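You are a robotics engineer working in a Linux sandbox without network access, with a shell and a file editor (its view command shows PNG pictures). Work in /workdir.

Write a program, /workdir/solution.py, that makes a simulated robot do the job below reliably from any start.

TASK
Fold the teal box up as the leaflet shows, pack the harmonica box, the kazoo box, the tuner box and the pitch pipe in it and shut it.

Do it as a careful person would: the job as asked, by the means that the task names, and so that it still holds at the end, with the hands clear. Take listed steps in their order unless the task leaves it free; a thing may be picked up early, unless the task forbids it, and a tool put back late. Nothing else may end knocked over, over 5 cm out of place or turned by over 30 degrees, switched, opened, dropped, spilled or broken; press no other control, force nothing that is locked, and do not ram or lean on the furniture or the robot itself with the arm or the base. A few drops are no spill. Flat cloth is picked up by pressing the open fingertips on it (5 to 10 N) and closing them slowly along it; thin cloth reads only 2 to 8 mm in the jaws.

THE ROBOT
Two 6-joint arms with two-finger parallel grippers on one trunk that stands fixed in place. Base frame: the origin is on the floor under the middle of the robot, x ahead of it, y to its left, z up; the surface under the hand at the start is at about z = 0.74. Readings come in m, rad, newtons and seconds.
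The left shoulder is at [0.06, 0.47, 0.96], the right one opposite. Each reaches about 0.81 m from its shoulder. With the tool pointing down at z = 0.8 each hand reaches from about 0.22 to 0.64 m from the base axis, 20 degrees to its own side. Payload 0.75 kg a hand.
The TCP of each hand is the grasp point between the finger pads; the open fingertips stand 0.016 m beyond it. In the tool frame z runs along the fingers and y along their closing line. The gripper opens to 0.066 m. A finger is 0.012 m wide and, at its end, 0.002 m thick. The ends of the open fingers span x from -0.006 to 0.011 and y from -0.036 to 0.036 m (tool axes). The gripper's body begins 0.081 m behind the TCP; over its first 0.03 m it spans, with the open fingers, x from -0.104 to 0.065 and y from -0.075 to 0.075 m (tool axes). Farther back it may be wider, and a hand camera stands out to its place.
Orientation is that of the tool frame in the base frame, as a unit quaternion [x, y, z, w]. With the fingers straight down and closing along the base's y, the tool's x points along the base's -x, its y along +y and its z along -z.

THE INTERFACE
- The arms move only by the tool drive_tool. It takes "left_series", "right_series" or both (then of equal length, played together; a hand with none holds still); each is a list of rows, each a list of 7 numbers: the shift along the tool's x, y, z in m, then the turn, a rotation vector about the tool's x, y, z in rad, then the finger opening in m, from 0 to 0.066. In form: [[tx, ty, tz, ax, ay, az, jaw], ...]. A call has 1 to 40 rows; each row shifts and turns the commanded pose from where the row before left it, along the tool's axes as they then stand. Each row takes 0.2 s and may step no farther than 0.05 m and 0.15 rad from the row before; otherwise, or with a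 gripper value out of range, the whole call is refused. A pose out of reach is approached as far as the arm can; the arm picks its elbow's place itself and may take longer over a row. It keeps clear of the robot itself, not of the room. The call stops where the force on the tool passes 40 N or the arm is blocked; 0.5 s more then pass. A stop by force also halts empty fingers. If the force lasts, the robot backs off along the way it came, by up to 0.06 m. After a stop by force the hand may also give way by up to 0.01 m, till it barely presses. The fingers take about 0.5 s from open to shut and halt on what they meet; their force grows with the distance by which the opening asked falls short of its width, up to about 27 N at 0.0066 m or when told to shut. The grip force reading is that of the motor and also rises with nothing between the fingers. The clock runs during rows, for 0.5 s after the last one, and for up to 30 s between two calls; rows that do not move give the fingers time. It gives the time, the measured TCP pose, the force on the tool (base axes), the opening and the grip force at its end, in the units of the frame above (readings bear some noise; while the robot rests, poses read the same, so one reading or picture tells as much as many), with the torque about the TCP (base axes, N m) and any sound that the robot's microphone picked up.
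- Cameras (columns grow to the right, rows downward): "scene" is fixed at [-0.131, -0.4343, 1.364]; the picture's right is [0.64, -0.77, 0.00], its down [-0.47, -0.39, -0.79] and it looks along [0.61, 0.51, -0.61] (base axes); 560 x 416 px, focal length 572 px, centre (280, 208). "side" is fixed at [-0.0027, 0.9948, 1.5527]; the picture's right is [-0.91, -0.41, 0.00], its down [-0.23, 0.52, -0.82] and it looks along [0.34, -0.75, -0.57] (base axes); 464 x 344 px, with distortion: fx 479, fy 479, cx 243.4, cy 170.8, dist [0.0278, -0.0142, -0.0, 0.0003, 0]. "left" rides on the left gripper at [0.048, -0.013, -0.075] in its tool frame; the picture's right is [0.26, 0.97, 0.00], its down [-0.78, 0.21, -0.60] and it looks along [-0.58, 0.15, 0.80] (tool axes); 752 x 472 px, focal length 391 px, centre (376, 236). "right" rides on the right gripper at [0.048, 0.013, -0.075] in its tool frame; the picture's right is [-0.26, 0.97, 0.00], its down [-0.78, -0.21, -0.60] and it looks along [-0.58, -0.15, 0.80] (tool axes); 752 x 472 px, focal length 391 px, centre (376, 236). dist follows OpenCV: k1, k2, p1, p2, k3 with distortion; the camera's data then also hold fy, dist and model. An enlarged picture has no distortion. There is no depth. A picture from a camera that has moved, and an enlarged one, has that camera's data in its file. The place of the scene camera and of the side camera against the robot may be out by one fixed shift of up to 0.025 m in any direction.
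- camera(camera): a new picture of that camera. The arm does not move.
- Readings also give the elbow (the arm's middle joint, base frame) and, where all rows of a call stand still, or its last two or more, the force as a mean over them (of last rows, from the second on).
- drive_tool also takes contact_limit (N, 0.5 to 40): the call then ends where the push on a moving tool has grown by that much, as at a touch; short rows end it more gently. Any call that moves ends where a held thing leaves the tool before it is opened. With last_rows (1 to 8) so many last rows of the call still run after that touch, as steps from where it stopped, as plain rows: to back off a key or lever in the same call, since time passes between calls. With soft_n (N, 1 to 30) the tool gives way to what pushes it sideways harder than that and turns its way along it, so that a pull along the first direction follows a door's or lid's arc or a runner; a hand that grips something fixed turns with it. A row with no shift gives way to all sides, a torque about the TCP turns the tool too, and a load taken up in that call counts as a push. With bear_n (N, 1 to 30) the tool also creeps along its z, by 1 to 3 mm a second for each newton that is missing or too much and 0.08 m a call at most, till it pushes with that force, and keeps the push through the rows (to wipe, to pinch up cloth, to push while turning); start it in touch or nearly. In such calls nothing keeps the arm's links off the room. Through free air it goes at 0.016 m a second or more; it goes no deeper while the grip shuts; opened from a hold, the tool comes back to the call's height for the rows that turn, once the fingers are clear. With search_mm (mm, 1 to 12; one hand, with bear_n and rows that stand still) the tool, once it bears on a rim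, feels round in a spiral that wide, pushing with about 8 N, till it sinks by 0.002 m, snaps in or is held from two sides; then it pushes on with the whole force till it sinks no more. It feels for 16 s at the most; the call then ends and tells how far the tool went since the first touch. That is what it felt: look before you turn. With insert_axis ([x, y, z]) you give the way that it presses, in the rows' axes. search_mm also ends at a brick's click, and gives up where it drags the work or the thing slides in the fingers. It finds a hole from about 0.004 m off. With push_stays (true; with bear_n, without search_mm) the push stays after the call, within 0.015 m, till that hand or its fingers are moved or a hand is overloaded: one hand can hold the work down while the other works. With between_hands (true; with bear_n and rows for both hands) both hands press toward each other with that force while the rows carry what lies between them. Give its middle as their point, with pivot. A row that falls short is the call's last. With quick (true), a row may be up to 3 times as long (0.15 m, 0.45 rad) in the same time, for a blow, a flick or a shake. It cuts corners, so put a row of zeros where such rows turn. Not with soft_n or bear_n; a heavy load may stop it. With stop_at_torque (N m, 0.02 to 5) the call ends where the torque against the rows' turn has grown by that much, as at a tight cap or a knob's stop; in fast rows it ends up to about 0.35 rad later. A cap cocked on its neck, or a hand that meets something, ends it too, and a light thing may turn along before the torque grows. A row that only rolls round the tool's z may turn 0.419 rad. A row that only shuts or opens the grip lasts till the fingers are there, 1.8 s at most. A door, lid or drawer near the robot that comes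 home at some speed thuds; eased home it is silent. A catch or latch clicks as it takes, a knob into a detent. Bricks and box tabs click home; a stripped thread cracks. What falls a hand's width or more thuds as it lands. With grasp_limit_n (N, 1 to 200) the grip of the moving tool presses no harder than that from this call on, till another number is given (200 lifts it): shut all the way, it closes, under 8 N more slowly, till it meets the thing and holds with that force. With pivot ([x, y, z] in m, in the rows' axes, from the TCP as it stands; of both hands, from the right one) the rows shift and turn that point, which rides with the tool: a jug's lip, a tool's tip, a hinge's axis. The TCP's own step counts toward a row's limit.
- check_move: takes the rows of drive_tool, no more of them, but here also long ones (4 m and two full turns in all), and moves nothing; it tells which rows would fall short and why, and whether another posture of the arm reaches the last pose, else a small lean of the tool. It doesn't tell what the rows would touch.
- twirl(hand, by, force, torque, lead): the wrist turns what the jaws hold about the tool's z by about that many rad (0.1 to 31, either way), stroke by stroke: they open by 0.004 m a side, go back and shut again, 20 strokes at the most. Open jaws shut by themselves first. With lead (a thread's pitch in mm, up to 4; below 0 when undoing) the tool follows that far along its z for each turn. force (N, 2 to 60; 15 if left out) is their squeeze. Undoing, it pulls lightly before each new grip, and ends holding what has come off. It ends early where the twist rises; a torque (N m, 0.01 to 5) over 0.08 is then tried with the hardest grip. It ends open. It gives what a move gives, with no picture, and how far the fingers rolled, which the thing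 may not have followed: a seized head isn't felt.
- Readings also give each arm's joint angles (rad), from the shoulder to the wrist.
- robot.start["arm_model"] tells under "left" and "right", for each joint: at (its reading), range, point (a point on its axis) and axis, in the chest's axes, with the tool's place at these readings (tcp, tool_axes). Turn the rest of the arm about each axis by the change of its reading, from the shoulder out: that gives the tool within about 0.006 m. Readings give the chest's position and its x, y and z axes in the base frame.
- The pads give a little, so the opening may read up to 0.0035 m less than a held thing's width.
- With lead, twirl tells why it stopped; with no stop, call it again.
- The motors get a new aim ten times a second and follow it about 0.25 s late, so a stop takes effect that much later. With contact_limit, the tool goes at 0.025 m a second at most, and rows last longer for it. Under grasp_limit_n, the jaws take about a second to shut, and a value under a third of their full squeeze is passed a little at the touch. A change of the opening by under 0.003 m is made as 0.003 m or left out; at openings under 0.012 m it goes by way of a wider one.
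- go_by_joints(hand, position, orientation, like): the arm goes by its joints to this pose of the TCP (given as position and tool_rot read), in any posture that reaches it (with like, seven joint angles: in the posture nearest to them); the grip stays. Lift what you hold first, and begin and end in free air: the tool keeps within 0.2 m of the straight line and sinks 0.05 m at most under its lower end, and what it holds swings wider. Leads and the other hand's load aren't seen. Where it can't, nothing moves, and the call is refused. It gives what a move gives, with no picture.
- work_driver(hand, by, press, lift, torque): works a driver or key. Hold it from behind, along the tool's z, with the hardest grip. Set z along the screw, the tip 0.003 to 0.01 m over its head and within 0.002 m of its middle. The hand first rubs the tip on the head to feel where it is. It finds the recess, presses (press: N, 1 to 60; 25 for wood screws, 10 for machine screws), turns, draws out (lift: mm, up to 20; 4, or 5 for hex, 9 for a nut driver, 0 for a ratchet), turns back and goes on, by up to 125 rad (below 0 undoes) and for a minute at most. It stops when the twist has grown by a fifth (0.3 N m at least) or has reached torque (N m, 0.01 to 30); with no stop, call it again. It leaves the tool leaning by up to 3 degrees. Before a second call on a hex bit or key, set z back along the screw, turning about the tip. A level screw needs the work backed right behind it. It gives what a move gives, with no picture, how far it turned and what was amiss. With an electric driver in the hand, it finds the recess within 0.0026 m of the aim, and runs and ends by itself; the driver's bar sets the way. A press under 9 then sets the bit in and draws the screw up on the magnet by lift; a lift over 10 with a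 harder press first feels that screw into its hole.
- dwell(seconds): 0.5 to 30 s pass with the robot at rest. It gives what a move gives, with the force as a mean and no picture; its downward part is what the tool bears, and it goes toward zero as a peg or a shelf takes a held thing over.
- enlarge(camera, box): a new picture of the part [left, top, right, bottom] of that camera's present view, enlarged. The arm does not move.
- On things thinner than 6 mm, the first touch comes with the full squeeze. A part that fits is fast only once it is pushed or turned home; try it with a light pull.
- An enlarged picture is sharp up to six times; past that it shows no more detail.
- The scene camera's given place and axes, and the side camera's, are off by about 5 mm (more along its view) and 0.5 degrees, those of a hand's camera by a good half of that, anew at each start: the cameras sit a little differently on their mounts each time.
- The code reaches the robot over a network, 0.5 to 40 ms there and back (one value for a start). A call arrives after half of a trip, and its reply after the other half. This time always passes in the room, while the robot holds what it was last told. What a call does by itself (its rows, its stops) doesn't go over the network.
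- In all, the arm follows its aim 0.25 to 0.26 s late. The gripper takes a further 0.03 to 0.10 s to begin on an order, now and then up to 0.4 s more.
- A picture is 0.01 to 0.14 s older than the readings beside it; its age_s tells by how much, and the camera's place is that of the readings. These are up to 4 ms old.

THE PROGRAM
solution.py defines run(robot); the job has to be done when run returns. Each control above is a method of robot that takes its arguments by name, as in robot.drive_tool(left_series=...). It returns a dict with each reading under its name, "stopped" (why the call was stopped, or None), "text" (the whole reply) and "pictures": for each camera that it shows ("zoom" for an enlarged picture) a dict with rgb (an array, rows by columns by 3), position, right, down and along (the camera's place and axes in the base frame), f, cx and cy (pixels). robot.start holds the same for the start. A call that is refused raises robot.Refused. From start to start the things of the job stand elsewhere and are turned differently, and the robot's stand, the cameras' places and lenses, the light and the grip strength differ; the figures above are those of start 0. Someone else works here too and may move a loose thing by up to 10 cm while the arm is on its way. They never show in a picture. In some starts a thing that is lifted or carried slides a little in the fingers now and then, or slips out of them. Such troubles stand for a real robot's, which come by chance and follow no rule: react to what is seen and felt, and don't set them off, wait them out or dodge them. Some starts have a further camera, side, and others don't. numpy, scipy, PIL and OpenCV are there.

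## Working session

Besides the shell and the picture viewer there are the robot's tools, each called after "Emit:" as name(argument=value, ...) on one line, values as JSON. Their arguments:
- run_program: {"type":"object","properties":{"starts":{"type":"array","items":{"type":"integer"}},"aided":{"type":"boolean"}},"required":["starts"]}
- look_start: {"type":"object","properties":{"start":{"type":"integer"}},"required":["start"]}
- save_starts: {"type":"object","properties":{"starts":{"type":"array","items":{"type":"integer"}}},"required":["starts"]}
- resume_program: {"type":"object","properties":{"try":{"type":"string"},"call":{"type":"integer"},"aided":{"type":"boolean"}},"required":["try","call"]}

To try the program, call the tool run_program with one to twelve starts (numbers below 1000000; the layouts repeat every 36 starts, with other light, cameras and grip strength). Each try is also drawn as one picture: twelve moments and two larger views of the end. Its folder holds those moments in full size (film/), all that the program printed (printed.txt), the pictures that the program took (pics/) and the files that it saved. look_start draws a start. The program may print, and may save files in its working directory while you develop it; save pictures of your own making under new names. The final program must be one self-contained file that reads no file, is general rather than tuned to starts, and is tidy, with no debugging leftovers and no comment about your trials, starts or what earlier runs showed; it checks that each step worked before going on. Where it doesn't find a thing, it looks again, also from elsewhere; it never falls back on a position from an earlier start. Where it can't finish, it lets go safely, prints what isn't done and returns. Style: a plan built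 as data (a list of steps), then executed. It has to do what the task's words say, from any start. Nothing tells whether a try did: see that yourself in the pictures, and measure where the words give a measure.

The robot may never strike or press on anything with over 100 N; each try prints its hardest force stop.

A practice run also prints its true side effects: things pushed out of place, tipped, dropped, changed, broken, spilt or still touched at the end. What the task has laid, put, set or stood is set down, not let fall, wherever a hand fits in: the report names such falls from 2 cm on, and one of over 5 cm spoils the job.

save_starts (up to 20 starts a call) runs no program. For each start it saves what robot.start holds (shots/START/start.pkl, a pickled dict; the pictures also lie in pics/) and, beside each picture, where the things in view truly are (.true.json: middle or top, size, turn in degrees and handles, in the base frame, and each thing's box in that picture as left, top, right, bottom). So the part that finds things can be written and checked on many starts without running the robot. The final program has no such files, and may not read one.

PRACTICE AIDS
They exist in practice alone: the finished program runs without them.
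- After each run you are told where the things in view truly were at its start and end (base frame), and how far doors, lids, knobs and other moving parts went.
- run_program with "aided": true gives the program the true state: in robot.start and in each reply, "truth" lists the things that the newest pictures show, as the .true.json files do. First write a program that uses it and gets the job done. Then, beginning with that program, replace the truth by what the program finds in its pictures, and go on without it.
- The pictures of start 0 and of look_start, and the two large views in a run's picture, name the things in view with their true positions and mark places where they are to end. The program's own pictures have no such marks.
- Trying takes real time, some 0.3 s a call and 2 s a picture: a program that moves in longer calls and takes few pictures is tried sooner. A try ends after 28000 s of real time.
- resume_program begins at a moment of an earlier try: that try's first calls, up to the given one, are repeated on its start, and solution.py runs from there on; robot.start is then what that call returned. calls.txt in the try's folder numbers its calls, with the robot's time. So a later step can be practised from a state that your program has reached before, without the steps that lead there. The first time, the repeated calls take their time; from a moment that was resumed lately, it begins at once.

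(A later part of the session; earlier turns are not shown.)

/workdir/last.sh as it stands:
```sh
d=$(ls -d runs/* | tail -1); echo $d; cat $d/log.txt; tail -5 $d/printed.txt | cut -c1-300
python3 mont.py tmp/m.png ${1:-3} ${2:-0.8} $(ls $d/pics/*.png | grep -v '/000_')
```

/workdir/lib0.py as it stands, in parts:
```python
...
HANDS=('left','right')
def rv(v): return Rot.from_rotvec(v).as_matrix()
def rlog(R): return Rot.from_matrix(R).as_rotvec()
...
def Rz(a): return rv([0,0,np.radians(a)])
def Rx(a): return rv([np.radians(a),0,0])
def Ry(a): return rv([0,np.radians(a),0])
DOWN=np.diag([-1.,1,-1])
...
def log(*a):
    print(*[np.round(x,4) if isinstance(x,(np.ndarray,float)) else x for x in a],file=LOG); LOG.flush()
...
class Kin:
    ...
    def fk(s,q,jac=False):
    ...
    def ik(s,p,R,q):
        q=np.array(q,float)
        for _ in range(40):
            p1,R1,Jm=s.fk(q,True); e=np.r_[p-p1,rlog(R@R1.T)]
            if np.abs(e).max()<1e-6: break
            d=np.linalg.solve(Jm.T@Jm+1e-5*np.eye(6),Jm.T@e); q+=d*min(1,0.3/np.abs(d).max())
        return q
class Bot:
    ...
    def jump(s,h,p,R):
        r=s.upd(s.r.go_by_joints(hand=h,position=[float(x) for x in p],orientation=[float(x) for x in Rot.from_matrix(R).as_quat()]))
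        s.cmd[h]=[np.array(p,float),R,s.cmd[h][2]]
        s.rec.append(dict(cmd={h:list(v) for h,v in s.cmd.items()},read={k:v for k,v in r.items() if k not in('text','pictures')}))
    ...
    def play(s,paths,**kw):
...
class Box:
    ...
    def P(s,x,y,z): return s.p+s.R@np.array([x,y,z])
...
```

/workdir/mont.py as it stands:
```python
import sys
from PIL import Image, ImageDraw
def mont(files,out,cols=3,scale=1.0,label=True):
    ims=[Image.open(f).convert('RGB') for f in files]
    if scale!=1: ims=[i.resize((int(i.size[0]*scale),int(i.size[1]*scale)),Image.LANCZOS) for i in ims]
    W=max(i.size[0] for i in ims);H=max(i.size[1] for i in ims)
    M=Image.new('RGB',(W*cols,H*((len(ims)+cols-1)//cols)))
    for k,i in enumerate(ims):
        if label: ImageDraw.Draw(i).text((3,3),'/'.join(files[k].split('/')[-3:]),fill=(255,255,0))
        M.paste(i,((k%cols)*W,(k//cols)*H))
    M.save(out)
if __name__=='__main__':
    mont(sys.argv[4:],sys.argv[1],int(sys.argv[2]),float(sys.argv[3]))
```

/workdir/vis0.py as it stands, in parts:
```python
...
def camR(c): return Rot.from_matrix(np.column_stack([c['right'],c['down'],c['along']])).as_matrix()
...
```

```bash
cd /workdir; cat > an3.py <<'EOF'
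import pickle,numpy as np,os,sys
os.chdir('tmp'); sys.path.insert(0,'..')
from lib0 import *
from vis0 import camR
os.chdir('..')
from scipy.optimize import least_squares
np.set_printoptions(linewidth=200,suppress=True,precision=1)
def grav(k,q):
    p,R,Jm=k.fk(q,True); A=Jm[3:].T
    Rr=np.eye(3);t=np.zeros(3);P=[]
    for i in range(6):
        P.append(Rr@k.pt[i]+t); r=rv(k.ax[i]*(q[i]-k.q0[i])); t=t+Rr@(k.pt[i]-r@k.pt[i]); Rr=Rr@r
    ms=[(1,0.8,0.3*P[1]+0.7*P[2]),(2,0.35,(P[2]+P[3])/2),(3,0.45,(P[3]+P[4])/2),(4,0.1,(P[4]+P[5])/2),(5,0.7,p+R@[-0.02,0,-0.11])]
    return np.array([sum(A[j]@np.cross(c-P[j],[0,0,-9.81*m]) for l,m,c in ms if l>=j) for j in range(6)])
if __name__=='__main__':
  for d,s in (('runs/004_start0',0),('runs/006_start2',2)):
    st=pickle.load(open(f'shots/{s}/start.pkl','rb'))
    for h in HANDS:
        k=Kin(st['arm_model'][h],np.array([0,0,0.96]))
        D=[x for x in pickle.load(open(d+'/fit.pkl','rb')) if x['h']==h and x['inl']>0.6]
        for x in D:
            x['q']=np.array(x['read'][h+'_joint angles'])[J]; x['g']=grav(k,x['q'])
            p=np.array(x['read'][h+'_position']); Rt=Rot.from_quat(x['read'][h+'_tool_rot']).as_matrix()
            dR=x['R']@camR(x['pic']).T; x['pt']=x['C']+dR@(p-x['pic']['position']); x['Rt']=dR@Rt; x['p']=p; x['Rr']=Rt
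            x['J']=k.fk(x['q'],True)[2]
        for name,use in (('off',[]),('off+sag',[1]),('off+sag+lash',[1,2])):
            def res(v,raw=False):
                o=[]
                for x in D:
                    dq=v[:6]+(1 in use)*v[12:18]*x['g']+(2 in use)*v[18:24]*np.tanh(x['g']/0.03)
                    e=x['J']@dq+np.r_[x['Rr']@v[6:9],x['Rr']@v[9:12]]+np.r_[v[24:27],0,0,v[27]]
                    e[:3]+=np.cross([0,0,v[27]],x['p']-[0.4,0.1,0])
                    o.append(e-np.r_[x['pt']-x['p'],rlog(x['Rt']@x['Rr'].T)])
                o=np.array(o)
                return o if raw else np.r_[(o/([0.0004]*3+[0.002]*3)).ravel(),v/([0.03]*6+[0.005]*3+[0.02]*3+[0.02]*6+[0.01]*6+[0.0005]*3+[0.005])]
            v=least_squares(res,np.zeros(28),loss='soft_l1').x; o=res(v,True)
            print(s,h,name,'rms',np.round(o.std(0)*1000,2),'dq',v[:6]*1000,'mnt',v[6:12]*1000,'sag',v[12:18]*1000,'lash',v[18:24]*1000)
  print('friction')
  rec=pickle.load(open('runs/006_start2/rec.pkl','rb'))
  kin={h:Kin(st['arm_model'][h],np.array([0,0,0.96])) for h in HANDS}
  prev={h:(kin[h].q0,kin[h].q0) for h in HANDS}; rows=[]
  for r in rec:
    if 'cmd' not in r: continue
    for h in HANDS:
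        q=np.array(r['read'][h+'_joint angles'])[J]; qc=kin[h].ik(r['cmd'][h][0],r['cmd'][h][1],q)
        dc=qc-prev[h][0]; dq=q-prev[h][1]; prev[h]=(qc,q)
        if np.abs(dc).max()>0.001: rows.append((h,dc,dq,q-qc,grav(kin[h],q)))
  for h in HANDS:
    for j in range(6):
        for sg in (1,-1):
            s=np.array([(r[3][j],r[4][j],r[2][j]) for r in rows if r[0]==h and sg*r[2][j]>0.006 and abs(r[3][j])<0.06])
            c=np.polyfit(s[:,1],s[:,0],1) if j else [0,s[:,0].mean()]
            print(h,j,sg,len(s),'med %.1f sd %.1f'%(np.median(s[:,0])*1000,s[:,0].std()*1000),'fit',np.array(c)*1000,'res %.1f'%(1000*(s[:,0]-np.polyval(c,s[:,1])).std()),'g %.1f..%.1f'%(s[:,1].min(),s[:,1].max()),end=' | ')
        print()
EOF
python3 an3.py
```

```text
0 left off rms [0.7 1.6 0.1 2.8 1.9 2.7] dq [  8.7   1.9   1.5 -21.5  -9.4  -7.3] mnt [-0.7  1.1  2.   2.9 -6.6  3.4] sag [ 0. -0.  0.  0. -0.  0.] lash [ 0. -0.  0.  0.  0. -0.]
0 left off+sag rms [0.8 1.6 0.1 2.5 1.4 2.5] dq [  8.9   2.2  -7.8 -21.7 -12.9  -6.7] mnt [-0.6  1.1  1.6  2.9 -6.3  3.5] sag [ -0.   -0.1   3.4  -2.3 -11.7 -16.5] lash [-0.  0. -0. -0.  0.  0.]
0 left off+sag+lash rms [0.7 1.6 0.2 2.3 1.4 2.3] dq [  8.9   1.6  -4.9 -21.7 -13.2  -6.4] mnt [-0.6  1.1  1.6  2.8 -6.2  3.4] sag [ -0.   -0.1   2.8  -1.  -17.   -1.7] lash [-0.   0.2 -0.5 -0.4  0.7 -1.6]
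0 right off rms [0.4 0.5 0.3 1.1 1.8 0.7] dq [ -2.6  -5.3  10.   13.4 -17.9  15.2] mnt [ 1.5  2.4 -4.3  1.2 -4.8  5.4] sag [-0.  0.  0.  0. -0. -0.] lash [ 0. -0. -0.  0. -0.  0.]
0 right off+sag rms [0.4 0.5 0.3 1.2 1.7 0.5] dq [ -3.2  -3.2   9.3  14.5 -17.   14.6] mnt [ 1.4  2.4 -3.9  1.4 -4.9  5.2] sag [-0.  -0.3  0.2  4.2 -3.6  6.4] lash [-0. -0.  0. -0.  0. -0.]
0 right off+sag+lash rms [0.4 0.4 0.3 1.4 1.7 0.5] dq [ -3.1  -3.    8.3  13.  -17.9  13.9] mnt [ 1.5  2.6 -3.9  0.1 -4.6  5. ] sag [ 0.  -0.3  0.5  2.9  9.5  4.1] lash [-0.  -0.3  0.9 -0.2 -1.7  1.7]
2 left off rms [0.5 0.7 1.  3.3 0.9 1.8] dq [ -0.4  -1.9   7.1  -4.8 -13.9 -34.4] mnt [ 1.3 -0.1 -2.  -0.8  2.8 11.2] sag [-0. -0.  0.  0. -0.  0.] lash [-0. -0.  0.  0.  0.  0.]
2 left off+sag rms [0.5 0.7 0.9 2.3 1.1 1.4] dq [ -0.3   2.8  15.5  -4.5 -15.  -34.8] mnt [ 1.5 -0.1 -2.5 -0.4  4.3 11.4] sag [ 0.  -0.4 -2.7 -9.8 -9.6 -0.6] lash [ 0.  0.  0. -0.  0.  0.]
2 left off+sag+lash rms [0.5 0.6 0.9 2.6 1.  1.3] dq [ -0.1   2.3  10.8  -4.1 -14.2 -34.1] mnt [ 1.5 -0.  -2.4 -1.2  3.9 11.5] sag [  0.   -0.5  -1.6 -14.2 -25.7   4.1] lash [-0.   0.3  1.1  1.2  3.  -0.3]
2 right off rms [0.2 0.3 0.5 0.4 1.1 1. ] dq [-15.6 -10.9   9.9  54.5 -13.2  -9.8] mnt [ 1.6  0.4 -2.   4.4 -0.1 -5. ] sag [ 0.  0.  0. -0. -0. -0.] lash [-0.  0. -0. -0.  0. -0.]
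2 right off+sag rms [0.2 0.3 0.4 0.5 1.  0.8] dq [-15.4 -16.1  16.4  54.1 -12.2  -9.3] mnt [ 1.6  0.4 -2.   4.2 -0.2 -5. ] sag [ 0.   0.6 -1.9 -0.7 -2.2 12.2] lash [ 0.  0. -0. -0. -0.  0.]
2 right off+sag+lash rms [0.2 0.3 0.4 0.5 1.  0.8] dq [-15.4 -14.5  15.2  54.2 -10.8  -9.3] mnt [ 1.6  0.4 -1.9  4.3 -0.1 -5. ] sag [ 0.   0.7 -2.2  1.8 -1.3  5.5] lash [ 0.  -1.5  1.5 -0.5 -1.1  0.8]
friction
left 0 1 21 med -0.7 sd 1.5 fit [ 0.  -0.6] res 1.5 g 0.0..0.0 | left 0 -1 23 med 2.5 sd 2.2 fit [0.  2.4] res 2.2 g 0.0..0.0 | 
left 1 1 19 med 3.2 sd 4.0 fit [-0.3  5.7] res 3.9 g 5.1..8.5 | left 1 -1 13 med 26.8 sd 6.1 fit [3.8 3.4] res 3.5 g 3.4..8.4 | 
left 2 1 25 med 2.9 sd 6.5 fit [-1.7  9.7] res 6.5 g 3.3..3.8 | left 2 -1 21 med 18.7 sd 6.8 fit [ 26.3 -74.9] res 5.9 g 3.3..3.7 | 
left 3 1 19 med -2.6 sd 3.0 fit [ 8.7 -2.6] res 2.5 g -0.3..0.3 | left 3 -1 19 med 3.1 sd 2.9 fit [8.1 2.6] res 2.4 g -0.2..0.3 | 
left 4 1 23 med -4.9 sd 5.4 fit [-2.2 -5.3] res 5.4 g -0.2..0.2 | left 4 -1 27 med -0.2 sd 5.4 fit [6.9 0.6] res 5.3 g -0.1..0.3 | 
left 5 1 25 med -3.6 sd 3.7 fit [ 8.1 -3. ] res 3.6 g -0.0..0.1 | left 5 -1 24 med 4.5 sd 3.3 fit [27.   5.3] res 3.2 g -0.0..0.0 | 
right 0 1 19 med -0.9 sd 2.7 fit [ 0.  -0.7] res 2.7 g 0.0..0.0 | right 0 -1 19 med 1.0 sd 2.1 fit [0.  1.1] res 2.1 g 0.0..0.0 | 
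right 1 1 14 med 6.4 sd 9.3 fit [  8.5 -63.2] res 8.5 g 7.8..9.2 | right 1 -1 9 med 34.8 sd 7.8 fit [ 5. -3.] res 2.1 g 3.4..8.7 | 
right 2 1 16 med -2.3 sd 4.8 fit [  7. -28.] res 4.7 g 3.5..3.9 | right 2 -1 22 med 14.5 sd 5.6 fit [-10.7  54.4] res 5.5 g 3.6..3.9 | 
right 3 1 14 med -3.1 sd 5.3 fit [18.8 -4.2] res 4.1 g -0.3..0.3 | right 3 -1 18 med 0.8 sd 5.1 fit [20.9  3. ] res 3.7 g -0.3..0.3 | 
right 4 1 20 med -2.2 sd 5.6 fit [32.6 -6.8] res 5.2 g 0.1..0.3 | right 4 -1 20 med 5.7 sd 3.9 fit [18.   3.6] res 3.7 g 0.1..0.3 | 
right 5 1 21 med -0.9 sd 4.5 fit [22.  -1.4] res 4.4 g -0.1..0.1 | right 5 -1 15 med 3.5 sd 5.1 fit [51.6  3.7] res 4.1 g -0.1..0.1 | 
```

```bash
cd /workdir
cat > exp.py <<'EOF'
def run(robot):
    b=Bot(robot); h='left'; k=b.kin[h]
    for p,R in (([0.33,0.12,0.80],Rz(-80)@Rx(12)@DOWN),([0.5,0.1,0.82],Rz(-40)@Ry(-30)@DOWN)):
        b.jump(h,np.array(p),R)
        q0=k.ik(np.array(p),R,b.q(h)); log('q0',q0)
        sg=np.array([1,-1,1,1,-1,1])
        for a in [0,6,12,18,24,30,36,42,36,30,24,18,12,6,0,-6,-12,-18,-18,-12,-6,0,6,12,18,24,'f',-60,60]:
            if a=='f': continue
            q=q0+sg*a/1000
            if abs(a)==60:
                qa=k.ik(b.cmd[h][0],b.cmd[h][1],q0); path=[(*k.fk(qa+(q-qa)*u),0.066) for u in np.linspace(0.1,1,10)]
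            else: path=[(*k.fk(q),0.066)]
            b.play({h:path}); log(a,np.round((b.q(h)-q0)*sg*1000),'err',np.round((b.q(h)-q)*1000),b.last['left_ft_force'])
EOF
cat lib0.py exp.py > solution.py
```

```text
(no output)
```

Emit:
run_program(starts=[2], aided=true)

```text
start 2: the program ran to its end; ended at 52 s after 58 calls; force stops 0; side effects: none; picture: runs/007_start2/film.png
truly, at the start (base frame, m): teal box middle [0.399, 0.106, 0.741], turned 19.0 degrees; harmonica box middle [0.383, -0.19, 0.759], turned -88.0 degrees; teal box inside top [0.398, 0.107, 0.743], turned 19.0 degrees; kazoo box middle [0.456, -0.186, 0.759], turned -85.0 degrees; tuner box middle [0.309, -0.195, 0.759], turned -91.0 degrees; pitch pipe middle [0.533, -0.181, 0.757], turned -86.0 degrees; goods board middle [0.423, -0.188, 0.744], turned -86.0 degrees; teal box left side middle [0.285, 0.066, 0.741], turned to 0.0 degrees (shut 90.0, open 0.0); teal box left front ear middle [0.318, -0.031, 0.741], turned to -0.0 degrees (shut 90.0, open 0.0); teal box left back ear middle [0.252, 0.161, 0.741], turned to 0.0 degrees (shut 90.0, open 0.0); teal box inner wall middle [0.449, -0.041, 0.741], turned to -0.0 degrees (shut 90.0, open 0.0); teal box front wall middle [0.432, 0.01, 0.741], turned to -0.0 degrees (shut 90.0, open 0.0); teal box wall top middle [0.441, -0.016, 0.741], turned to -0.0 degrees (shut 90.0, open 0.0); teal box back wall middle [0.366, 0.201, 0.741], turned to -0.0 degrees (shut 90.0, open 0.0); teal box left lid wing middle [0.229, 0.258, 0.741], turned to 0.0 degrees (shut 90.0, open 0.0); teal box lid middle [0.334, 0.291, 0.741], turned to 0.0 degrees (shut 90.0, open 0.0)
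truly, at the end (base frame, m): teal box middle [0.399, 0.106, 0.741], turned 19.0 degrees; harmonica box middle [0.383, -0.19, 0.759], turned -88.0 degrees; teal box inside top [0.398, 0.107, 0.743], turned 19.0 degrees; kazoo box middle [0.456, -0.186, 0.759], turned -85.0 degrees; tuner box middle [0.309, -0.195, 0.759], turned -91.0 degrees; pitch pipe middle [0.533, -0.181, 0.757], turned -86.0 degrees; teal box front wall middle [0.432, 0.01, 0.741], turned to -0.0 degrees (shut 90.0, open 0.0); teal box right side middle [0.513, 0.145, 0.741], turned to 0.0 degrees (shut 90.0, open 0.0); teal box right front ear middle [0.546, 0.048, 0.741], turned to -0.0 degrees (shut 90.0, open 0.0); teal box wall top middle [0.441, -0.016, 0.741], turned to -0.0 degrees (shut 90.0, open 0.0); teal box inner wall middle [0.449, -0.041, 0.741], turned to -0.0 degrees (shut 90.0, open 0.0); teal box back wall middle [0.366, 0.201, 0.741], turned to -0.0 degrees (shut 90.0, open 0.0); teal box right back ear middle [0.48, 0.24, 0.741], turned to 0.0 degrees (shut 90.0, open 0.0); teal box left side middle [0.285, 0.066, 0.741], turned to 0.0 degrees (shut 90.0, open 0.0); teal box left front ear middle [0.318, -0.031, 0.741], turned to -0.0 degrees (shut 90.0, open 0.0); teal box left back ear middle [0.252, 0.161, 0.741], turned to 0.0 degrees (shut 90.0, open 0.0)
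truly, parts that move: teal box left side turns from 90 (shut) to 0 (open) degrees: 0 at the start, 0 to 0 on the way, 0 at the end; teal box left front ear turns from 90 (shut) to 0 (open) degrees: -0 at the start, -0 to -0 on the way, -0 at the end; teal box left back ear turns from 90 (shut) to 0 (open) degrees: 0 at the start, 0 to 0 on the way, 0 at the end; teal box inner wall turns from 90 (shut) to 0 (open) degrees: -0 at the start, -0 to -0 on the way, -0 at the end; teal box front wall turns from 90 (shut) to 0 (open) degrees: -0 at the start, -0 to -0 on the way, -0 at the end; teal box wall top turns from 90 (shut) to 0 (open) degrees: -0 at the start, -0 to -0 on the way, -0 at the end; teal box back wall turns from 90 (shut) to 0 (open) degrees: -0 at the start, -0 to -0 on the way, -0 at the end; teal box left lid wing turns from 90 (shut) to 0 (open) degrees: 0 at the start, 0 to 0 on the way, 0 at the end
```

```bash
cd /workdir; d=$(ls -d runs/* | tail -1); cat $d/log.txt | sed 's/\. / /g; s/\.\]/]/g; s/  */ /g'
```

```text
q0 [ 1.0004 0.5103 1.7783 -0.2737 0.7909 -0.2096]
0 [-0 -5 4 3 -0 -1] err [-0 5 4 3 0 -1] [1.3, -2.8, 3.9]
6 [ 7 -5 4 3 -0 6] err [ 1 11 -2 -3 6 -0] [0.8, -2.0, 2.2]
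12 [11 -5 11 10 6 6] err [-1 17 -1 -2 6 -6] [3.9, -5.1, 0.8]
18 [21 -5 20 10 13 27] err [ 3 23 2 -8 5 9] [4.9, -8.1, -3.7]
24 [23 -3 28 19 25 25] err [-1 27 4 -5 -1 1] [6.4, -10.7, -5.9]
30 [26 -1 30 28 27 25] err [-4 31 -0 -2 3 -5] [7.3, -11.4, -7.0]
36 [31 4 37 37 34 25] err [ -5 32 1 1 2 -11] [6.3, -12.1, -6.5]
42 [38 9 37 42 34 34] err [-4 33 -5 -0 8 -8] [6.3, -10.5, -6.4]
36 [38 9 39 37 35 35] err [ 2 27 3 1 1 -1] [6.5, -9.8, -4.2]
30 [31 9 39 30 34 35] err [ 1 21 9 -0 -4 5] [0.4, -1.1, -3.4]
24 [26 9 39 24 32 30] err [ 2 15 15 -0 -8 6] [-1.0, 1.5, -3.3]
18 [19 9 32 23 18 20] err [ 1 9 14 5 0 2] [-4.9, 8.8, 1.9]
12 [14 9 30 12 16 15] err [ 2 3 18 -0 -4 3] [-5.2, 8.4, 1.9]
6 [ 7 0 23 12 14 9] err [ 1 6 17 6 -8 3] [-5.9, 9.0, 2.4]
0 [ 4 -3 20 -4 6 2] err [ 4 3 20 -4 -6 2] [-5.0, 8.4, 2.4]
-6 [ -5 -10 11 -4 4 -3] err [ 1 4 17 2 -10 3] [-6.2, 8.9, 2.8]
-12 [-10 -17 2 -7 -10 -8] err [ 2 5 14 5 -2 4] [-6.5, 8.4, 2.5]
-18 [-19 -19 -0 -7 -10 -24] err [-1 1 18 11 -8 -6] [-6.3, 8.5, 3.0]
-18 [-19 -19 -1 -7 -10 -24] err [-1 1 17 11 -8 -6] [-5.4, 6.9, 2.7]
-12 [-16 -19 -1 -7 -10 -22] err [ -4 7 11 5 -2 -10] [-4.0, 6.2, 1.8]
-6 [ -9 -19 -0 -7 -7 -8] err [-3 13 6 -1 1 -2] [3.2, -5.7, -0.2]
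0 [ -0 -19 4 -5 -3 1] err [-0 19 4 -5 3 1] [5.3, -7.5, -2.5]
6 [ 9 -19 13 -2 7 16] err [ 3 25 7 -8 -1 10] [5.9, -8.4, -6.0]
12 [ 14 -15 16 7 9 16] err [ 2 27 4 -5 3 4] [7.3, -10.5, -6.4]
18 [18 -8 21 17 16 16] err [-0 26 3 -1 2 -2] [6.8, -11.8, -5.9]
24 [25 -5 25 24 16 16] err [ 1 29 1 -0 8 -8] [6.0, -10.4, -7.8]
-60 [-58 -66 -48 -56 -59 -55] err [ 2 6 12 4 -1 5] [-6.7, 9.0, 1.9]
60 [58 30 62 59 61 55] err [-2 30 2 -1 -1 -5] [6.0, -11.5, -6.0]
q0 [ 6.9920e-01 6.4680e-01 1.5288e+00 -1.4000e-03 4.4330e-01 1.4000e-03]
0 [-3 -4 16 8 -4 -8] err [-3 4 16 8 4 -8] [-7.7, 7.8, 3.7]
6 [ 4 -4 16 8 3 -3] err [-2 10 10 2 3 -9] [0.5, 0.2, 1.9]
12 [11 -4 16 8 12 6] err [-1 16 4 -4 -0 -6] [6.5, -5.3, -1.1]
18 [20 -4 16 6 7 30] err [ 2 22 -2 -12 11 12] [3.0, -4.3, -1.2]
24 [22 -4 21 20 15 27] err [-2 28 -3 -4 9 3] [9.3, -8.3, -4.1]
30 [29 -4 23 32 17 27] err [-1 34 -7 2 13 -3] [10.4, -10.4, -4.2]
36 [38 1 35 31 28 37] err [ 2 35 -1 -5 8 1] [12.4, -10.5, -6.9]
42 [39 8 47 45 38 30] err [ -3 34 5 3 4 -12] [12.4, -10.4, -6.6]
36 [36 10 47 46 36 27] err [-0 26 11 10 -0 -9] [3.4, -4.0, -6.0]
30 [31 10 45 41 29 23] err [ 1 20 15 11 1 -7] [-4.3, 3.2, -4.2]
24 [25 10 35 31 21 23] err [ 1 14 11 7 3 -1] [-4.1, 3.3, 0.1]
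18 [22 10 35 10 21 30] err [ 4 8 17 -8 -3 12] [-8.9, 7.3, 2.1]
12 [17 8 28 4 14 30] err [ 5 4 16 -8 -2 18] [-10.6, 8.1, 2.9]
6 [11 -2 17 -1 3 15] err [ 5 8 11 -7 3 9] [-9.4, 7.5, 3.0]
0 [ 3 -2 16 -1 3 8] err [ 3 2 16 -1 -3 8] [-6.9, 7.5, 2.8]
-6 [-3 -7 14 -4 -2 -4] err [ 3 1 20 2 -4 2] [-8.2, 8.0, 2.9]
-12 [ -8 -16 3 -18 -11 -4] err [ 4 4 15 -6 -1 8] [-10.5, 9.1, 3.2]
-18 [-18 -25 -7 -16 -21 -18] err [-0 7 11 2 3 -0] [-10.9, 8.9, 3.3]
-18 [-18 -25 -7 -22 -21 -15] err [-0 7 11 -4 3 3] [-9.9, 8.1, 3.9]
-12 [-17 -25 -9 -6 -21 -24] err [ -5 13 3 6 9 -12] [-1.6, 0.7, 0.2]
-6 [ -8 -25 -7 -4 -18 -17] err [ -2 19 -1 2 12 -11] [5.2, -3.5, -0.8]
0 [ 3 -25 -2 -9 -9 9] err [ 3 25 -2 -9 9 9] [9.6, -7.6, -2.0]
6 [ 4 -25 7 6 -2 4] err [-2 31 1 0 8 -2] [11.5, -9.5, -5.5]
12 [ 11 -23 10 6 3 13] err [-1 35 -2 -6 9 1] [10.1, -9.1, -7.8]
18 [ 15 -18 21 22 14 11] err [-3 36 3 4 4 -7] [12.6, -11.8, -5.9]
24 [ 24 -14 21 22 14 20] err [-0 38 -3 -2 10 -4] [10.9, -9.7, -8.1]
-60 [-60 -65 -45 -46 -58 -71] err [ -0 5 15 14 -2 -11] [-11.1, 7.4, 2.4]
60 [58 22 59 67 54 51] err [-2 38 -1 7 6 -9] [10.9, -11.3, -6.5]
```

```bash
cd /workdir; cat > an4.py <<'EOF'
from an3 import *
st=pickle.load(open('shots/2/start.pkl','rb'))
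rec=pickle.load(open('runs/006_start2/rec.pkl','rb'))
kin={h:Kin(st['arm_model'][h],np.array([0,0,0.96])) for h in HANDS}
for h,rr in (('left',rec[2:95]),('right',rec[130:])):
    rows=[]
    for r in rr:
        if 'cmd' not in r: continue
        q=np.array(r['read'][h+'_joint angles'])[J]; qc=kin[h].ik(r['cmd'][h][0],r['cmd'][h][1],q)
        Jm=kin[h].fk(q,True)[2]; tau=Jm.T@np.r_[r['read'][h+'_ft_force'],r['read'][h+'_ft_torque']]
        rows.append((q-qc,tau,grav(kin[h],q)))
    E,T,G=map(np.array,zip(*rows))
    for j in range(6):
        A=np.column_stack([T[:,j],G[:,j],np.ones(len(E))]); c=np.linalg.lstsq(A,E[:,j],rcond=None)[0]
        print(h,j,'mrad per Nm, per g, const',c*1000,'res',np.round((A@c-E[:,j]).std()*1000,1),'tau range',np.round(np.percentile(T[:,j],[5,95]),2).tolist())
EOF
python3 an4.py
```

```text
left 0 mrad per Nm, per g, const [-0.   0.   0.7] res 2.5 tau range [-1.23, 1.2]
left 1 mrad per Nm, per g, const [ 0.3 -1.9 27.6] res 11.5 tau range [-1.46, 1.93]
left 2 mrad per Nm, per g, const [  2.2   9.2 -22.1] res 5.4 tau range [-4.38, 4.37]
left 3 mrad per Nm, per g, const [5.6 9.4 0.2] res 3.1 tau range [-0.37, 0.44]
left 4 mrad per Nm, per g, const [-0.9  9.2 -2. ] res 5.2 tau range [-3.73, 2.77]
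left 5 mrad per Nm, per g, const [26.5  5.1  1.1] res 5.2 tau range [-0.09, 0.09]
right 0 mrad per Nm, per g, const [0.3 0.  1.2] res 2.3 tau range [-1.96, 1.76]
right 1 mrad per Nm, per g, const [ 1.7 -0.1 23.5] res 13.7 tau range [-1.09, 2.79]
right 2 mrad per Nm, per g, const [ 1.9 -1.4 10.7] res 4.6 tau range [-4.57, 5.0]
right 3 mrad per Nm, per g, const [ 0.7 21.8 -2.4] res 4.6 tau range [-0.5, 0.59]
right 4 mrad per Nm, per g, const [-1.1 14.9 -0.7] res 4.7 tau range [-3.54, 3.52]
right 5 mrad per Nm, per g, const [-9.6 23.5  2.1] res 4.6 tau range [-0.09, 0.09]
```

```bash
cd /workdir; sed -i "s/tau=Jm.T@np.r_\[r\['read'\]\[h+'_ft_force'\],r\['read'\]\[h+'_ft_torque'\]\]/Fo=np.array(r['read'][h+'_ft_force']); tau=Jm.T@np.r_[Fo,np.array(r['read'][h+'_ft_torque'])+np.cross(-0.2*kin[h].fk(q)[1][:,2],Fo)]/" an4.py; python3 an4.py
```

```text
left 0 mrad per Nm, per g, const [3.7 0.  0.7] res 2.3 tau range [-0.42, 0.33]
left 1 mrad per Nm, per g, const [5.5 0.3 9.2] res 3.0 tau range [-1.89, 3.52]
left 2 mrad per Nm, per g, const [  6.5   9.3 -23.3] res 5.2 tau range [-1.26, 1.55]
left 3 mrad per Nm, per g, const [17.8  8.4  0.3] res 2.6 tau range [-0.17, 0.16]
left 4 mrad per Nm, per g, const [14.7  3.  -1.5] res 4.6 tau range [-0.28, 0.27]
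left 5 mrad per Nm, per g, const [26.6  5.3  1.1] res 5.2 tau range [-0.1, 0.09]
right 0 mrad per Nm, per g, const [2.6 0.  1.1] res 2.2 tau range [-0.44, 0.48]
right 1 mrad per Nm, per g, const [ 5.7  3.3 -8.8] res 2.8 tau range [-2.11, 3.74]
right 2 mrad per Nm, per g, const [ 6.3 -5.4 24.6] res 4.5 tau range [-1.23, 1.53]
right 3 mrad per Nm, per g, const [27.3 19.2 -2.5] res 3.6 tau range [-0.16, 0.15]
right 4 mrad per Nm, per g, const [13.2 19.7 -1.4] res 3.9 tau range [-0.32, 0.34]
right 5 mrad per Nm, per g, const [-10.   23.4   2.1] res 4.6 tau range [-0.09, 0.09]
```

```bash
cd /workdir
cat > core.py <<'EOF'
import numpy as np
from scipy.spatial.transform import Rotation as Rot

HANDS = ('left', 'right')
UP = np.array([0.0, 0.0, 1.0])
DOWN = np.diag([-1.0, 1.0, -1.0])
OPEN = 0.066
JOINTS = [0, 1, 3, 4, 5, 6]


def turn(v):
    v = np.asarray(v, float)
    a = np.sqrt(v @ v)
    if a < 1e-12:
        return np.eye(3)
    x, y, z = v / a
    K = np.array([[0, -z, y], [z, 0, -x], [-y, x, 0]])
    return np.eye(3) + np.sin(a) * K + (1 - np.cos(a)) * K @ K


def turn_of(R):
    return Rot.from_matrix(R).as_rotvec()


def unit(v):
    v = np.asarray(v, float)
    return v / np.linalg.norm(v)


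def Rx(deg):
    return turn([np.radians(deg), 0, 0])


def Ry(deg):
    return turn([0, np.radians(deg), 0])


def Rz(deg):
    return turn([0, 0, np.radians(deg)])


class Unreachable(Exception):
    pass


class Arm:
    """Kinematics of one arm, and the aims that bring it to a pose in spite of its friction."""
    GIVE = np.array([5, 5.6, 6.4, 20, 20, 50]) / 1000
    MAX_REACH = 0.596

    def __init__(self, name, start):
        model, chest = start['arm_model'][name], np.array(start['chest position'])
        self.name = name
        self.q0 = np.array(model['at'])[JOINTS]
        self.points = np.array(model['point'])[JOINTS] + chest
        self.axes = np.array([unit(model['axis'][j]) for j in JOINTS])
        self.limits = np.array(model['range'])[JOINTS]
        self.p0 = np.array(model['tcp']) + chest
        self.R0 = Rot.from_matrix(np.array(model['tool_axes']).T).as_matrix()
        self.shoulder = self.points[1]
        self.offset = np.zeros(6)
        self.q = self.q0.copy()
        self.goal = self.q0.copy()
        self.aim = self.fk(self.q0)
        self.sense = np.zeros(6)
        self.trim = np.zeros(6)
        self.push = np.zeros(3)
        self.jaw = OPEN

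    def chain(self, q):
        R, t, axes, points = np.eye(3), np.zeros(3), [], []
        for axis, point, angle in zip(self.axes, self.points, q - self.q0):
            axes.append(R @ axis)
            points.append(R @ point + t)
            r = turn(axis * angle)
            t, R = t + R @ (point - r @ point), R @ r
        return R @ self.p0 + t, R @ self.R0, np.array(axes), np.array(points)

    def fk(self, q):
        return self.chain(q)[:2]

    def jacobian(self, q):
        p, R, axes, points = self.chain(q)
        return p, R, np.vstack([np.cross(axes, p - points).T, axes.T])

    def ik(self, p, R, q):
        if np.linalg.norm(p - 0.2 * R[:, 2] - self.shoulder) > self.MAX_REACH:
            raise Unreachable('%s arm: too far' % self.name)
        q = np.array(q, float)
        for _ in range(60):
            p1, R1, J = self.jacobian(q)
            e = np.r_[p - p1, turn_of(R @ R1.T)]
            if np.abs(e).max() < 2e-5:
                if (q < self.limits[:, 0] + 0.04).any() or (q > self.limits[:, 1] - 0.04).any():
                    raise Unreachable('%s arm: joint at its end %s' % (self.name, q))
                return q
            d = np.linalg.solve(J.T @ J + 1e-6 * np.eye(6), J.T @ e)
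            q += d * min(1, 0.3 / np.abs(d).max())
        raise Unreachable('%s arm: no posture' % self.name)

    def pose(self):
        return self.fk(self.q + self.offset)

    def target(self):
        return self.fk(self.goal + self.offset)

    def lag(self, q):
        """Middle and half width of the band in which each joint comes to rest beside its aim."""
        p, R, axes, points = self.chain(q)
        masses = [(0.8, 0.3 * points[1] + 0.7 * points[2]), (0.9, points[3]), (0.7, p - 0.11 * R[:, 2])]
        load = sum(9.81 * m * np.linalg.norm((c - self.shoulder)[:2]) for m, c in masses)
        half = 0.00205 * load
        return np.array([0, 0.004 + half, 0.008, 0, 0, 0]), np.array([0.002, half, 0.008, 0.003, 0.004, 0.0035])

    def row(self, q, jaw, push):
        """The row that takes the joints on to q while the tool pushes with the force push."""
        self.sense = np.clip(self.sense + (q - self.goal) / 0.002, -1, 1)
        self.goal, self.jaw, self.push = q, jaw, push
        middle, half = self.lag(q)
        aim = q - middle + half * self.sense + self.trim + self.GIVE * (self.jacobian(q)[2][:3].T @ push)
        (p0, R0), (p1, R1) = self.aim, self.fk(aim)
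        self.aim = p1, R1
        return [float(x) for x in np.r_[R0.T @ (p1 - p0), turn_of(R0.T @ R1), jaw]]


class Rig:
    def __init__(self, robot):
        self.robot = robot
        self.arm = {h: Arm(h, robot.start) for h in HANDS}
        self.note(robot.start)

    def note(self, reply):
        if 'clock' in reply:
            self.last = reply
            for h, arm in self.arm.items():
                arm.q = np.array(reply[h + '_joint angles'])[JOINTS]
        return reply

    def sync(self, hand, q=None):
        """Go by the joints, which also makes the commanded pose known again."""
        arm = self.arm[hand]
        q = arm.q if q is None else q
        p, R = arm.fk(q)
        self.note(self.robot.go_by_joints(hand=hand, position=p.tolist(), orientation=Rot.from_matrix(R).as_quat().tolist(),
                                          like=np.insert(q, 2, 0.0).tolist()))
        arm.aim, arm.goal, arm.trim, arm.push = (p, R), arm.q.copy(), np.zeros(6), np.zeros(3)

    def path(self, hand, marks, step=0.025):
        """Joint rows through marks, each (position, rotation, jaw, push); None keeps a value."""
        arm = self.arm[hand]
        (p0, R0), jaw0, push0, q, rows = arm.target(), arm.jaw, arm.push, arm.goal, []
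        for mark in marks:
            mark = tuple(mark) + (None,) * (5 - len(mark))
            p, R, jaw, push, pace = (a if m is None else m for m, a in zip(mark, (p0, R0, jaw0, push0, step)))
            p, push, w = np.asarray(p, float), np.asarray(push, float), turn_of(R @ R0.T)
            n = max(1, int(np.ceil(max(np.linalg.norm(p - p0) / pace, np.linalg.norm(w) / min(0.1, pace * 10),
                                       np.linalg.norm(push - push0) / 6))))
            for u in np.arange(1, n + 1) / n:
                q = arm.ik(p0 + (p - p0) * u, turn(w * u) @ R0, q + arm.offset) - arm.offset
                rows.append((q, jaw0 + (jaw - jaw0) * u, push0 + (push - push0) * u))
            p0, R0, jaw0, push0 = p, R, jaw, push
        return rows

    def play(self, paths, **options):
        n = max(len(rows) for rows in paths.values())
        for i in range(0, n, 40):
            series = {h + '_series': [self.arm[h].row(*rows[min(k, len(rows) - 1)]) for k in range(i, min(n, i + 40))]
                      for h, rows in paths.items()}
            reply = self.note(self.robot.drive_tool(**series, **options))
            if reply['stopped']:
                return reply['stopped']

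    def move(self, hand, *marks, step=0.025, **options):
        return self.play({hand: self.path(hand, marks, step)}, **options)

    def both(self, left, right, step=0.025):
        return self.play({'left': self.path('left', left, step), 'right': self.path('right', right, step)})

    def settle(self, hand, tolerance=0.0012, tries=4):
        """Trim the aim till the free hand stands where it was sent."""
        arm = self.arm[hand]
        goal = arm.goal.copy()
        for _ in range(tries):
            miss = arm.target()[0] - arm.pose()[0]
            if np.linalg.norm(miss) < tolerance:
                break
            d = goal - arm.q
            d[:3] = np.linalg.solve(arm.jacobian(arm.q)[2][:3, :3], miss)
            d[3:] = 0
            middle, half = arm.lag(goal)
            onward = np.where(np.abs(d) > 0.0012, np.sign(d), arm.sense)
            arm.trim = np.clip(arm.trim + np.where(onward * arm.sense > 0, 0.9, 0.6) * d, -0.02, 0.02)
            arm.sense = onward
            self.play({hand: [(goal, arm.jaw, arm.push)]})
EOF
cat > dev.py <<'EOF'
import pickle
LOG=open('log.txt','w')
def log(*a):
    print(*[np.round(x,4) if isinstance(x,(np.ndarray,float)) else x for x in a],file=LOG); LOG.flush()
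CAL2={'left':[-0.4,-1.9,7.1,-4.8,-13.9,-34.4],'right':[-15.6,-10.9,9.9,54.5,-13.2,-9.8]}
class Dev(Rig):
    def __init__(s,robot):
        s.truth={}; s.n=-1; s.hist={}
        Rig.__init__(s,robot)
        for h in HANDS: s.arm[h].offset=np.array(CAL2[h])/1000
    def note(s,r):
        s.n+=1
        for t in r.get('truth',[]): s.truth[t['name']]=t
        s.cur={t['name'] for t in r.get('truth',[])}
        if r['stopped']: log('STOP',r['stopped'])
        elif 'clock' in r and not r['text'].strip().split('\n')[-1].startswith('chest'): log('TEXT',r['text'].strip().split('\n')[-1])
        return Rig.note(s,r)
    def cam(s,c,box=None):
        r=s.note(s.robot.enlarge(camera=c,box=[float(x) for x in box]) if box is not None else s.robot.camera(camera=c))
        return r['pictures']['zoom' if box is not None else c]
    def zoom(s,P,size,cam='scene'):
        c=s.robot.start['pictures'][cam]; d=np.array(P)-c['position']; z=d@c['along']
        u=c['cx']+c['f']*(d@c['right'])/z; v=c['cy']+c['f']*(d@c['down'])/z; w=size*c['f']/z/2
        H,W=c['rgb'].shape[:2]; h=w*H/W; u=np.clip(u,w,W-w); v=np.clip(v,h,H-h)
        return s.cam(cam,[u-w,v-h,u+w,v+h])
class Box:
    def __init__(s,b):
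        t=b.truth['teal box']; s.p=np.array([t['centre'][0],t['centre'][1],0.74]); s.R=Rz(t['yaw'])
    def P(s,x,y,z): return s.p+s.R@np.array([x,y,z])/1000
    def inv(s,p): return s.R.T@(p-s.p)*1000
def tipoff(side,j): return np.array([0.002,side*j/2,0.016])
def tcp(P,R,side=0,j=0): return P-R@tipoff(side,j)
def tip(b,h,side=0):
    p,R=b.arm[h].pose(); return p+R@tipoff(side,b.last[h+'_finger_gap'])
SH={'left side':'LS','right side':'RS','front wall':'FW','back wall':'BW','left front ear':'LF','right front ear':'RF','left back ear':'LB','right back ear':'RB','wall top':'WT','inner wall':'IW','lid':'LID','lid flap':'FL','left lid wing':'LW','right lid wing':'RW'}
def state(b,tag='',h=None,side=0):
    t=b.truth['teal box']
    s=' '.join('%s=%.0f%s'%(v,b.truth['teal box '+k]['now'],'' if 'teal box '+k in b.cur else '?') for k,v in SH.items() if 'teal box '+k in b.truth and abs(b.truth['teal box '+k]['now'])>0.6)
    e=''
    if h: e=' tip %s F %s'%(' '.join('%.1f'%x for x in Box(b).inv(tip(b,h,side))),' '.join('%.0f'%x for x in b.last[h+'_ft_force']))
    log('#%d'%b.n,tag,'box %d,%d,%d'%(t['centre'][0]*1000,t['centre'][1]*1000,t['yaw']),'tilt%d'%t['tilt'] if t['tilt'] else '',s,e)
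EOF
cat > exp.py <<'EOF'
def run(robot):
    b=Dev(robot); B=Box(b)
    for h in HANDS: b.sync(h)
    Rr=Rz(62)@Ry(-42)@DOWN
    Rl=B.R@Ry(-12)@Rx(20)@Rz(-90)@DOWN
    b.both([(B.P(-110,50,200),Rl,0.066)],[(B.P(0,-100,150),Rr,0.0)])
    b.move('right',(tcp(B.P(-10,-55,15),Rr),)); b.settle('right'); state(b,'above','right')
    b.move('right',(tcp(B.P(-10,-55,3),Rr),),(None,None,None,[0,0,-15]),step=0.004); state(b,'hold','right')
    T=lambda x,z,R=Rl:tcp(B.P(x,-20,z),R,-1,0.066)
    b.move('left',(T(-152,15),)); state(b,'above','left',-1); b.settle('left'); state(b,'above','left',-1)
    b.move('left',(T(-152,-1),),step=0.004); state(b,'down','left',-1)
    b.cam('left')
    for x,z in [(-145,-1),(-138,-1),(-137,4),(-136,11),(-133,18),(-128,25)]:
        b.move('left',(T(x,z),),step=0.004); state(b,'lift','left',-1)
    b.cam('left'); b.zoom(B.P(-100,0,30),0.35)
    for x in (-115,-98,-85,-75,-66):
        b.move('left',(T(x,32),),step=0.008); state(b,'push','left',-1)
        if x>-100:
            b.move('left',(T(-138,32),),step=0.015); state(b,'  rel','left',-1)
    b.note(robot.dwell(seconds=5)); state(b,'5s')
    b.note(robot.dwell(seconds=20)); state(b,'25s')
    b.cam('scene')
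EOF
cat core.py dev.py exp.py > solution.py
```

```text
(no output)
```

Emit:
run_program(starts=[2], aided=true)

```text
start 2: the program ran to its end; ended at 61 s after 33 calls; force stops 0; side effects: kit box is still touched; picture: runs/008_start2/film.png
truly, at the start (base frame, m): teal box middle [0.399, 0.106, 0.741], turned 19.0 degrees; harmonica box middle [0.383, -0.19, 0.759], turned -88.0 degrees; teal box inside top [0.398, 0.107, 0.743], turned 19.0 degrees; kazoo box middle [0.456, -0.186, 0.759], turned -85.0 degrees; tuner box middle [0.309, -0.195, 0.759], turned -91.0 degrees; pitch pipe middle [0.533, -0.181, 0.757], turned -86.0 degrees; goods board middle [0.423, -0.188, 0.744], turned -86.0 degrees; teal box left side middle [0.285, 0.066, 0.741], turned to 0.0 degrees (shut 90.0, open 0.0); teal box left front ear middle [0.318, -0.031, 0.741], turned to -0.0 degrees (shut 90.0, open 0.0); teal box left back ear middle [0.252, 0.161, 0.741], turned to 0.0 degrees (shut 90.0, open 0.0); teal box inner wall middle [0.449, -0.041, 0.741], turned to -0.0 degrees (shut 90.0, open 0.0); teal box front wall middle [0.432, 0.01, 0.741], turned to -0.0 degrees (shut 90.0, open 0.0); teal box wall top middle [0.441, -0.016, 0.741], turned to -0.0 degrees (shut 90.0, open 0.0); teal box back wall middle [0.366, 0.201, 0.741], turned to -0.0 degrees (shut 90.0, open 0.0); teal box left lid wing middle [0.229, 0.258, 0.741], turned to 0.0 degrees (shut 90.0, open 0.0); teal box lid middle [0.334, 0.291, 0.741], turned to 0.0 degrees (shut 90.0, open 0.0)
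truly, at the end (base frame, m): teal box middle [0.4, 0.108, 0.741], turned 19.0 degrees; harmonica box middle [0.383, -0.19, 0.759], turned -88.0 degrees; teal box inside top [0.399, 0.11, 0.743], turned 19.0 degrees; kazoo box middle [0.456, -0.186, 0.759], turned -85.0 degrees; tuner box middle [0.309, -0.195, 0.759], turned -91.0 degrees; pitch pipe middle [0.533, -0.181, 0.757], turned -86.0 degrees; teal box front wall middle [0.433, 0.013, 0.741], turned to 0.1 degrees (shut 90.0, open 0.0); teal box wall top middle [0.443, -0.013, 0.742], turned to -0.0 degrees (shut 90.0, open 0.0); teal box inner wall middle [0.451, -0.038, 0.742], turned to -0.0 degrees (shut 90.0, open 0.0); teal box left front ear middle [0.32, -0.029, 0.742], turned to 0.0 degrees (shut 90.0, open 0.0); teal box left side middle [0.286, 0.068, 0.741], turned to 0.0 degrees (shut 90.0, open 0.0); teal box right front ear middle [0.548, 0.051, 0.742], turned to 0.0 degrees (shut 90.0, open 0.0); teal box right side middle [0.514, 0.148, 0.741], turned to 0.0 degrees (shut 90.0, open 0.0); teal box back wall middle [0.366, 0.203, 0.741], turned to 0.0 degrees (shut 90.0, open 0.0); teal box left back ear middle [0.253, 0.162, 0.742], turned to 0.0 degrees (shut 90.0, open 0.0); teal box right back ear middle [0.48, 0.243, 0.742], turned to -0.0 degrees (shut 90.0, open 0.0)
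truly, parts that move: teal box left side turns from 90 (shut) to 0 (open) degrees: 0 at the start, 0 to 0 on the way, 0 at the end; teal box left front ear turns from 90 (shut) to 0 (open) degrees: -0 at the start, -0 to -0 on the way, 0 at the end; teal box left back ear turns from 90 (shut) to 0 (open) degrees: 0 at the start, 0 to 0 on the way, 0 at the end; teal box inner wall turns from 90 (shut) to 0 (open) degrees: -0 at the start, -0 to -0 on the way, -0 at the end; teal box front wall turns from 90 (shut) to 0 (open) degrees: -0 at the start, -0 to 0.1 on the way, 0.1 at the end; teal box wall top turns from 90 (shut) to 0 (open) degrees: -0 at the start, -0 to -0 on the way, -0 at the end; teal box back wall turns from 90 (shut) to 0 (open) degrees: -0 at the start, -0 to -0 on the way, 0 at the end; teal box left lid wing turns from 90 (shut) to 0 (open) degrees: 0 at the start, 0 to 0 on the way, 0 at the end
```

```bash
cd /workdir; sh last.sh 2 0.8
```

```text
runs/008_start2
#5 above box 399,106,19    tip -9.3 -55.7 14.9 F -5 -7 6
#6 hold box 400,107,19    tip -7.0 -55.7 8.2 F -5 -8 30
#7 above box 400,107,19    tip -146.0 22.7 112.7 F -5 12 1
#11 above box 400,107,19    tip -145.8 21.0 112.4 F -5 10 2
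#12 down box 400,107,19    tip -145.8 21.0 112.4 F -3 8 2
#14 lift box 400,107,19    tip -139.5 22.2 111.2 F -4 8 1
#15 lift box 400,108,19    tip -132.2 21.7 111.0 F -7 13 1
#16 lift box 400,108,19    tip -131.6 17.6 120.7 F 0 -2 -7
#17 lift box 400,108,19    tip -130.7 17.1 128.6 F 0 -2 -8
#18 lift box 400,108,19    tip -128.5 17.2 134.0 F 1 -2 -6
#19 lift box 400,108,19    tip -121.0 18.0 142.0 F 1 -3 -6
#22 push box 400,108,19    tip -108.6 17.8 149.5 F 0 -1 -7
#23 push box 400,108,19    tip -91.3 20.6 146.4 F -3 4 2
#24   rel box 400,108,19    tip -132.5 16.4 147.8 F 9 -18 -2
#25 push box 400,108,19    tip -78.9 23.9 144.6 F -10 14 -1
#26   rel box 400,108,19    tip -132.1 16.8 148.2 F 8 -17 -2
#27 push box 400,108,19    tip -68.5 22.9 142.9 F -9 14 -1
#28   rel box 400,108,19    tip -134.0 18.2 148.0 F 10 -19 -1
#29 push box 400,108,19    tip -60.3 23.0 143.7 F -10 15 -2
#30   rel box 400,108,19    tip -134.5 16.6 148.7 F 8 -17 -2
#31 5s box 400,108,19   
#32 25s box 400,108,19   
```

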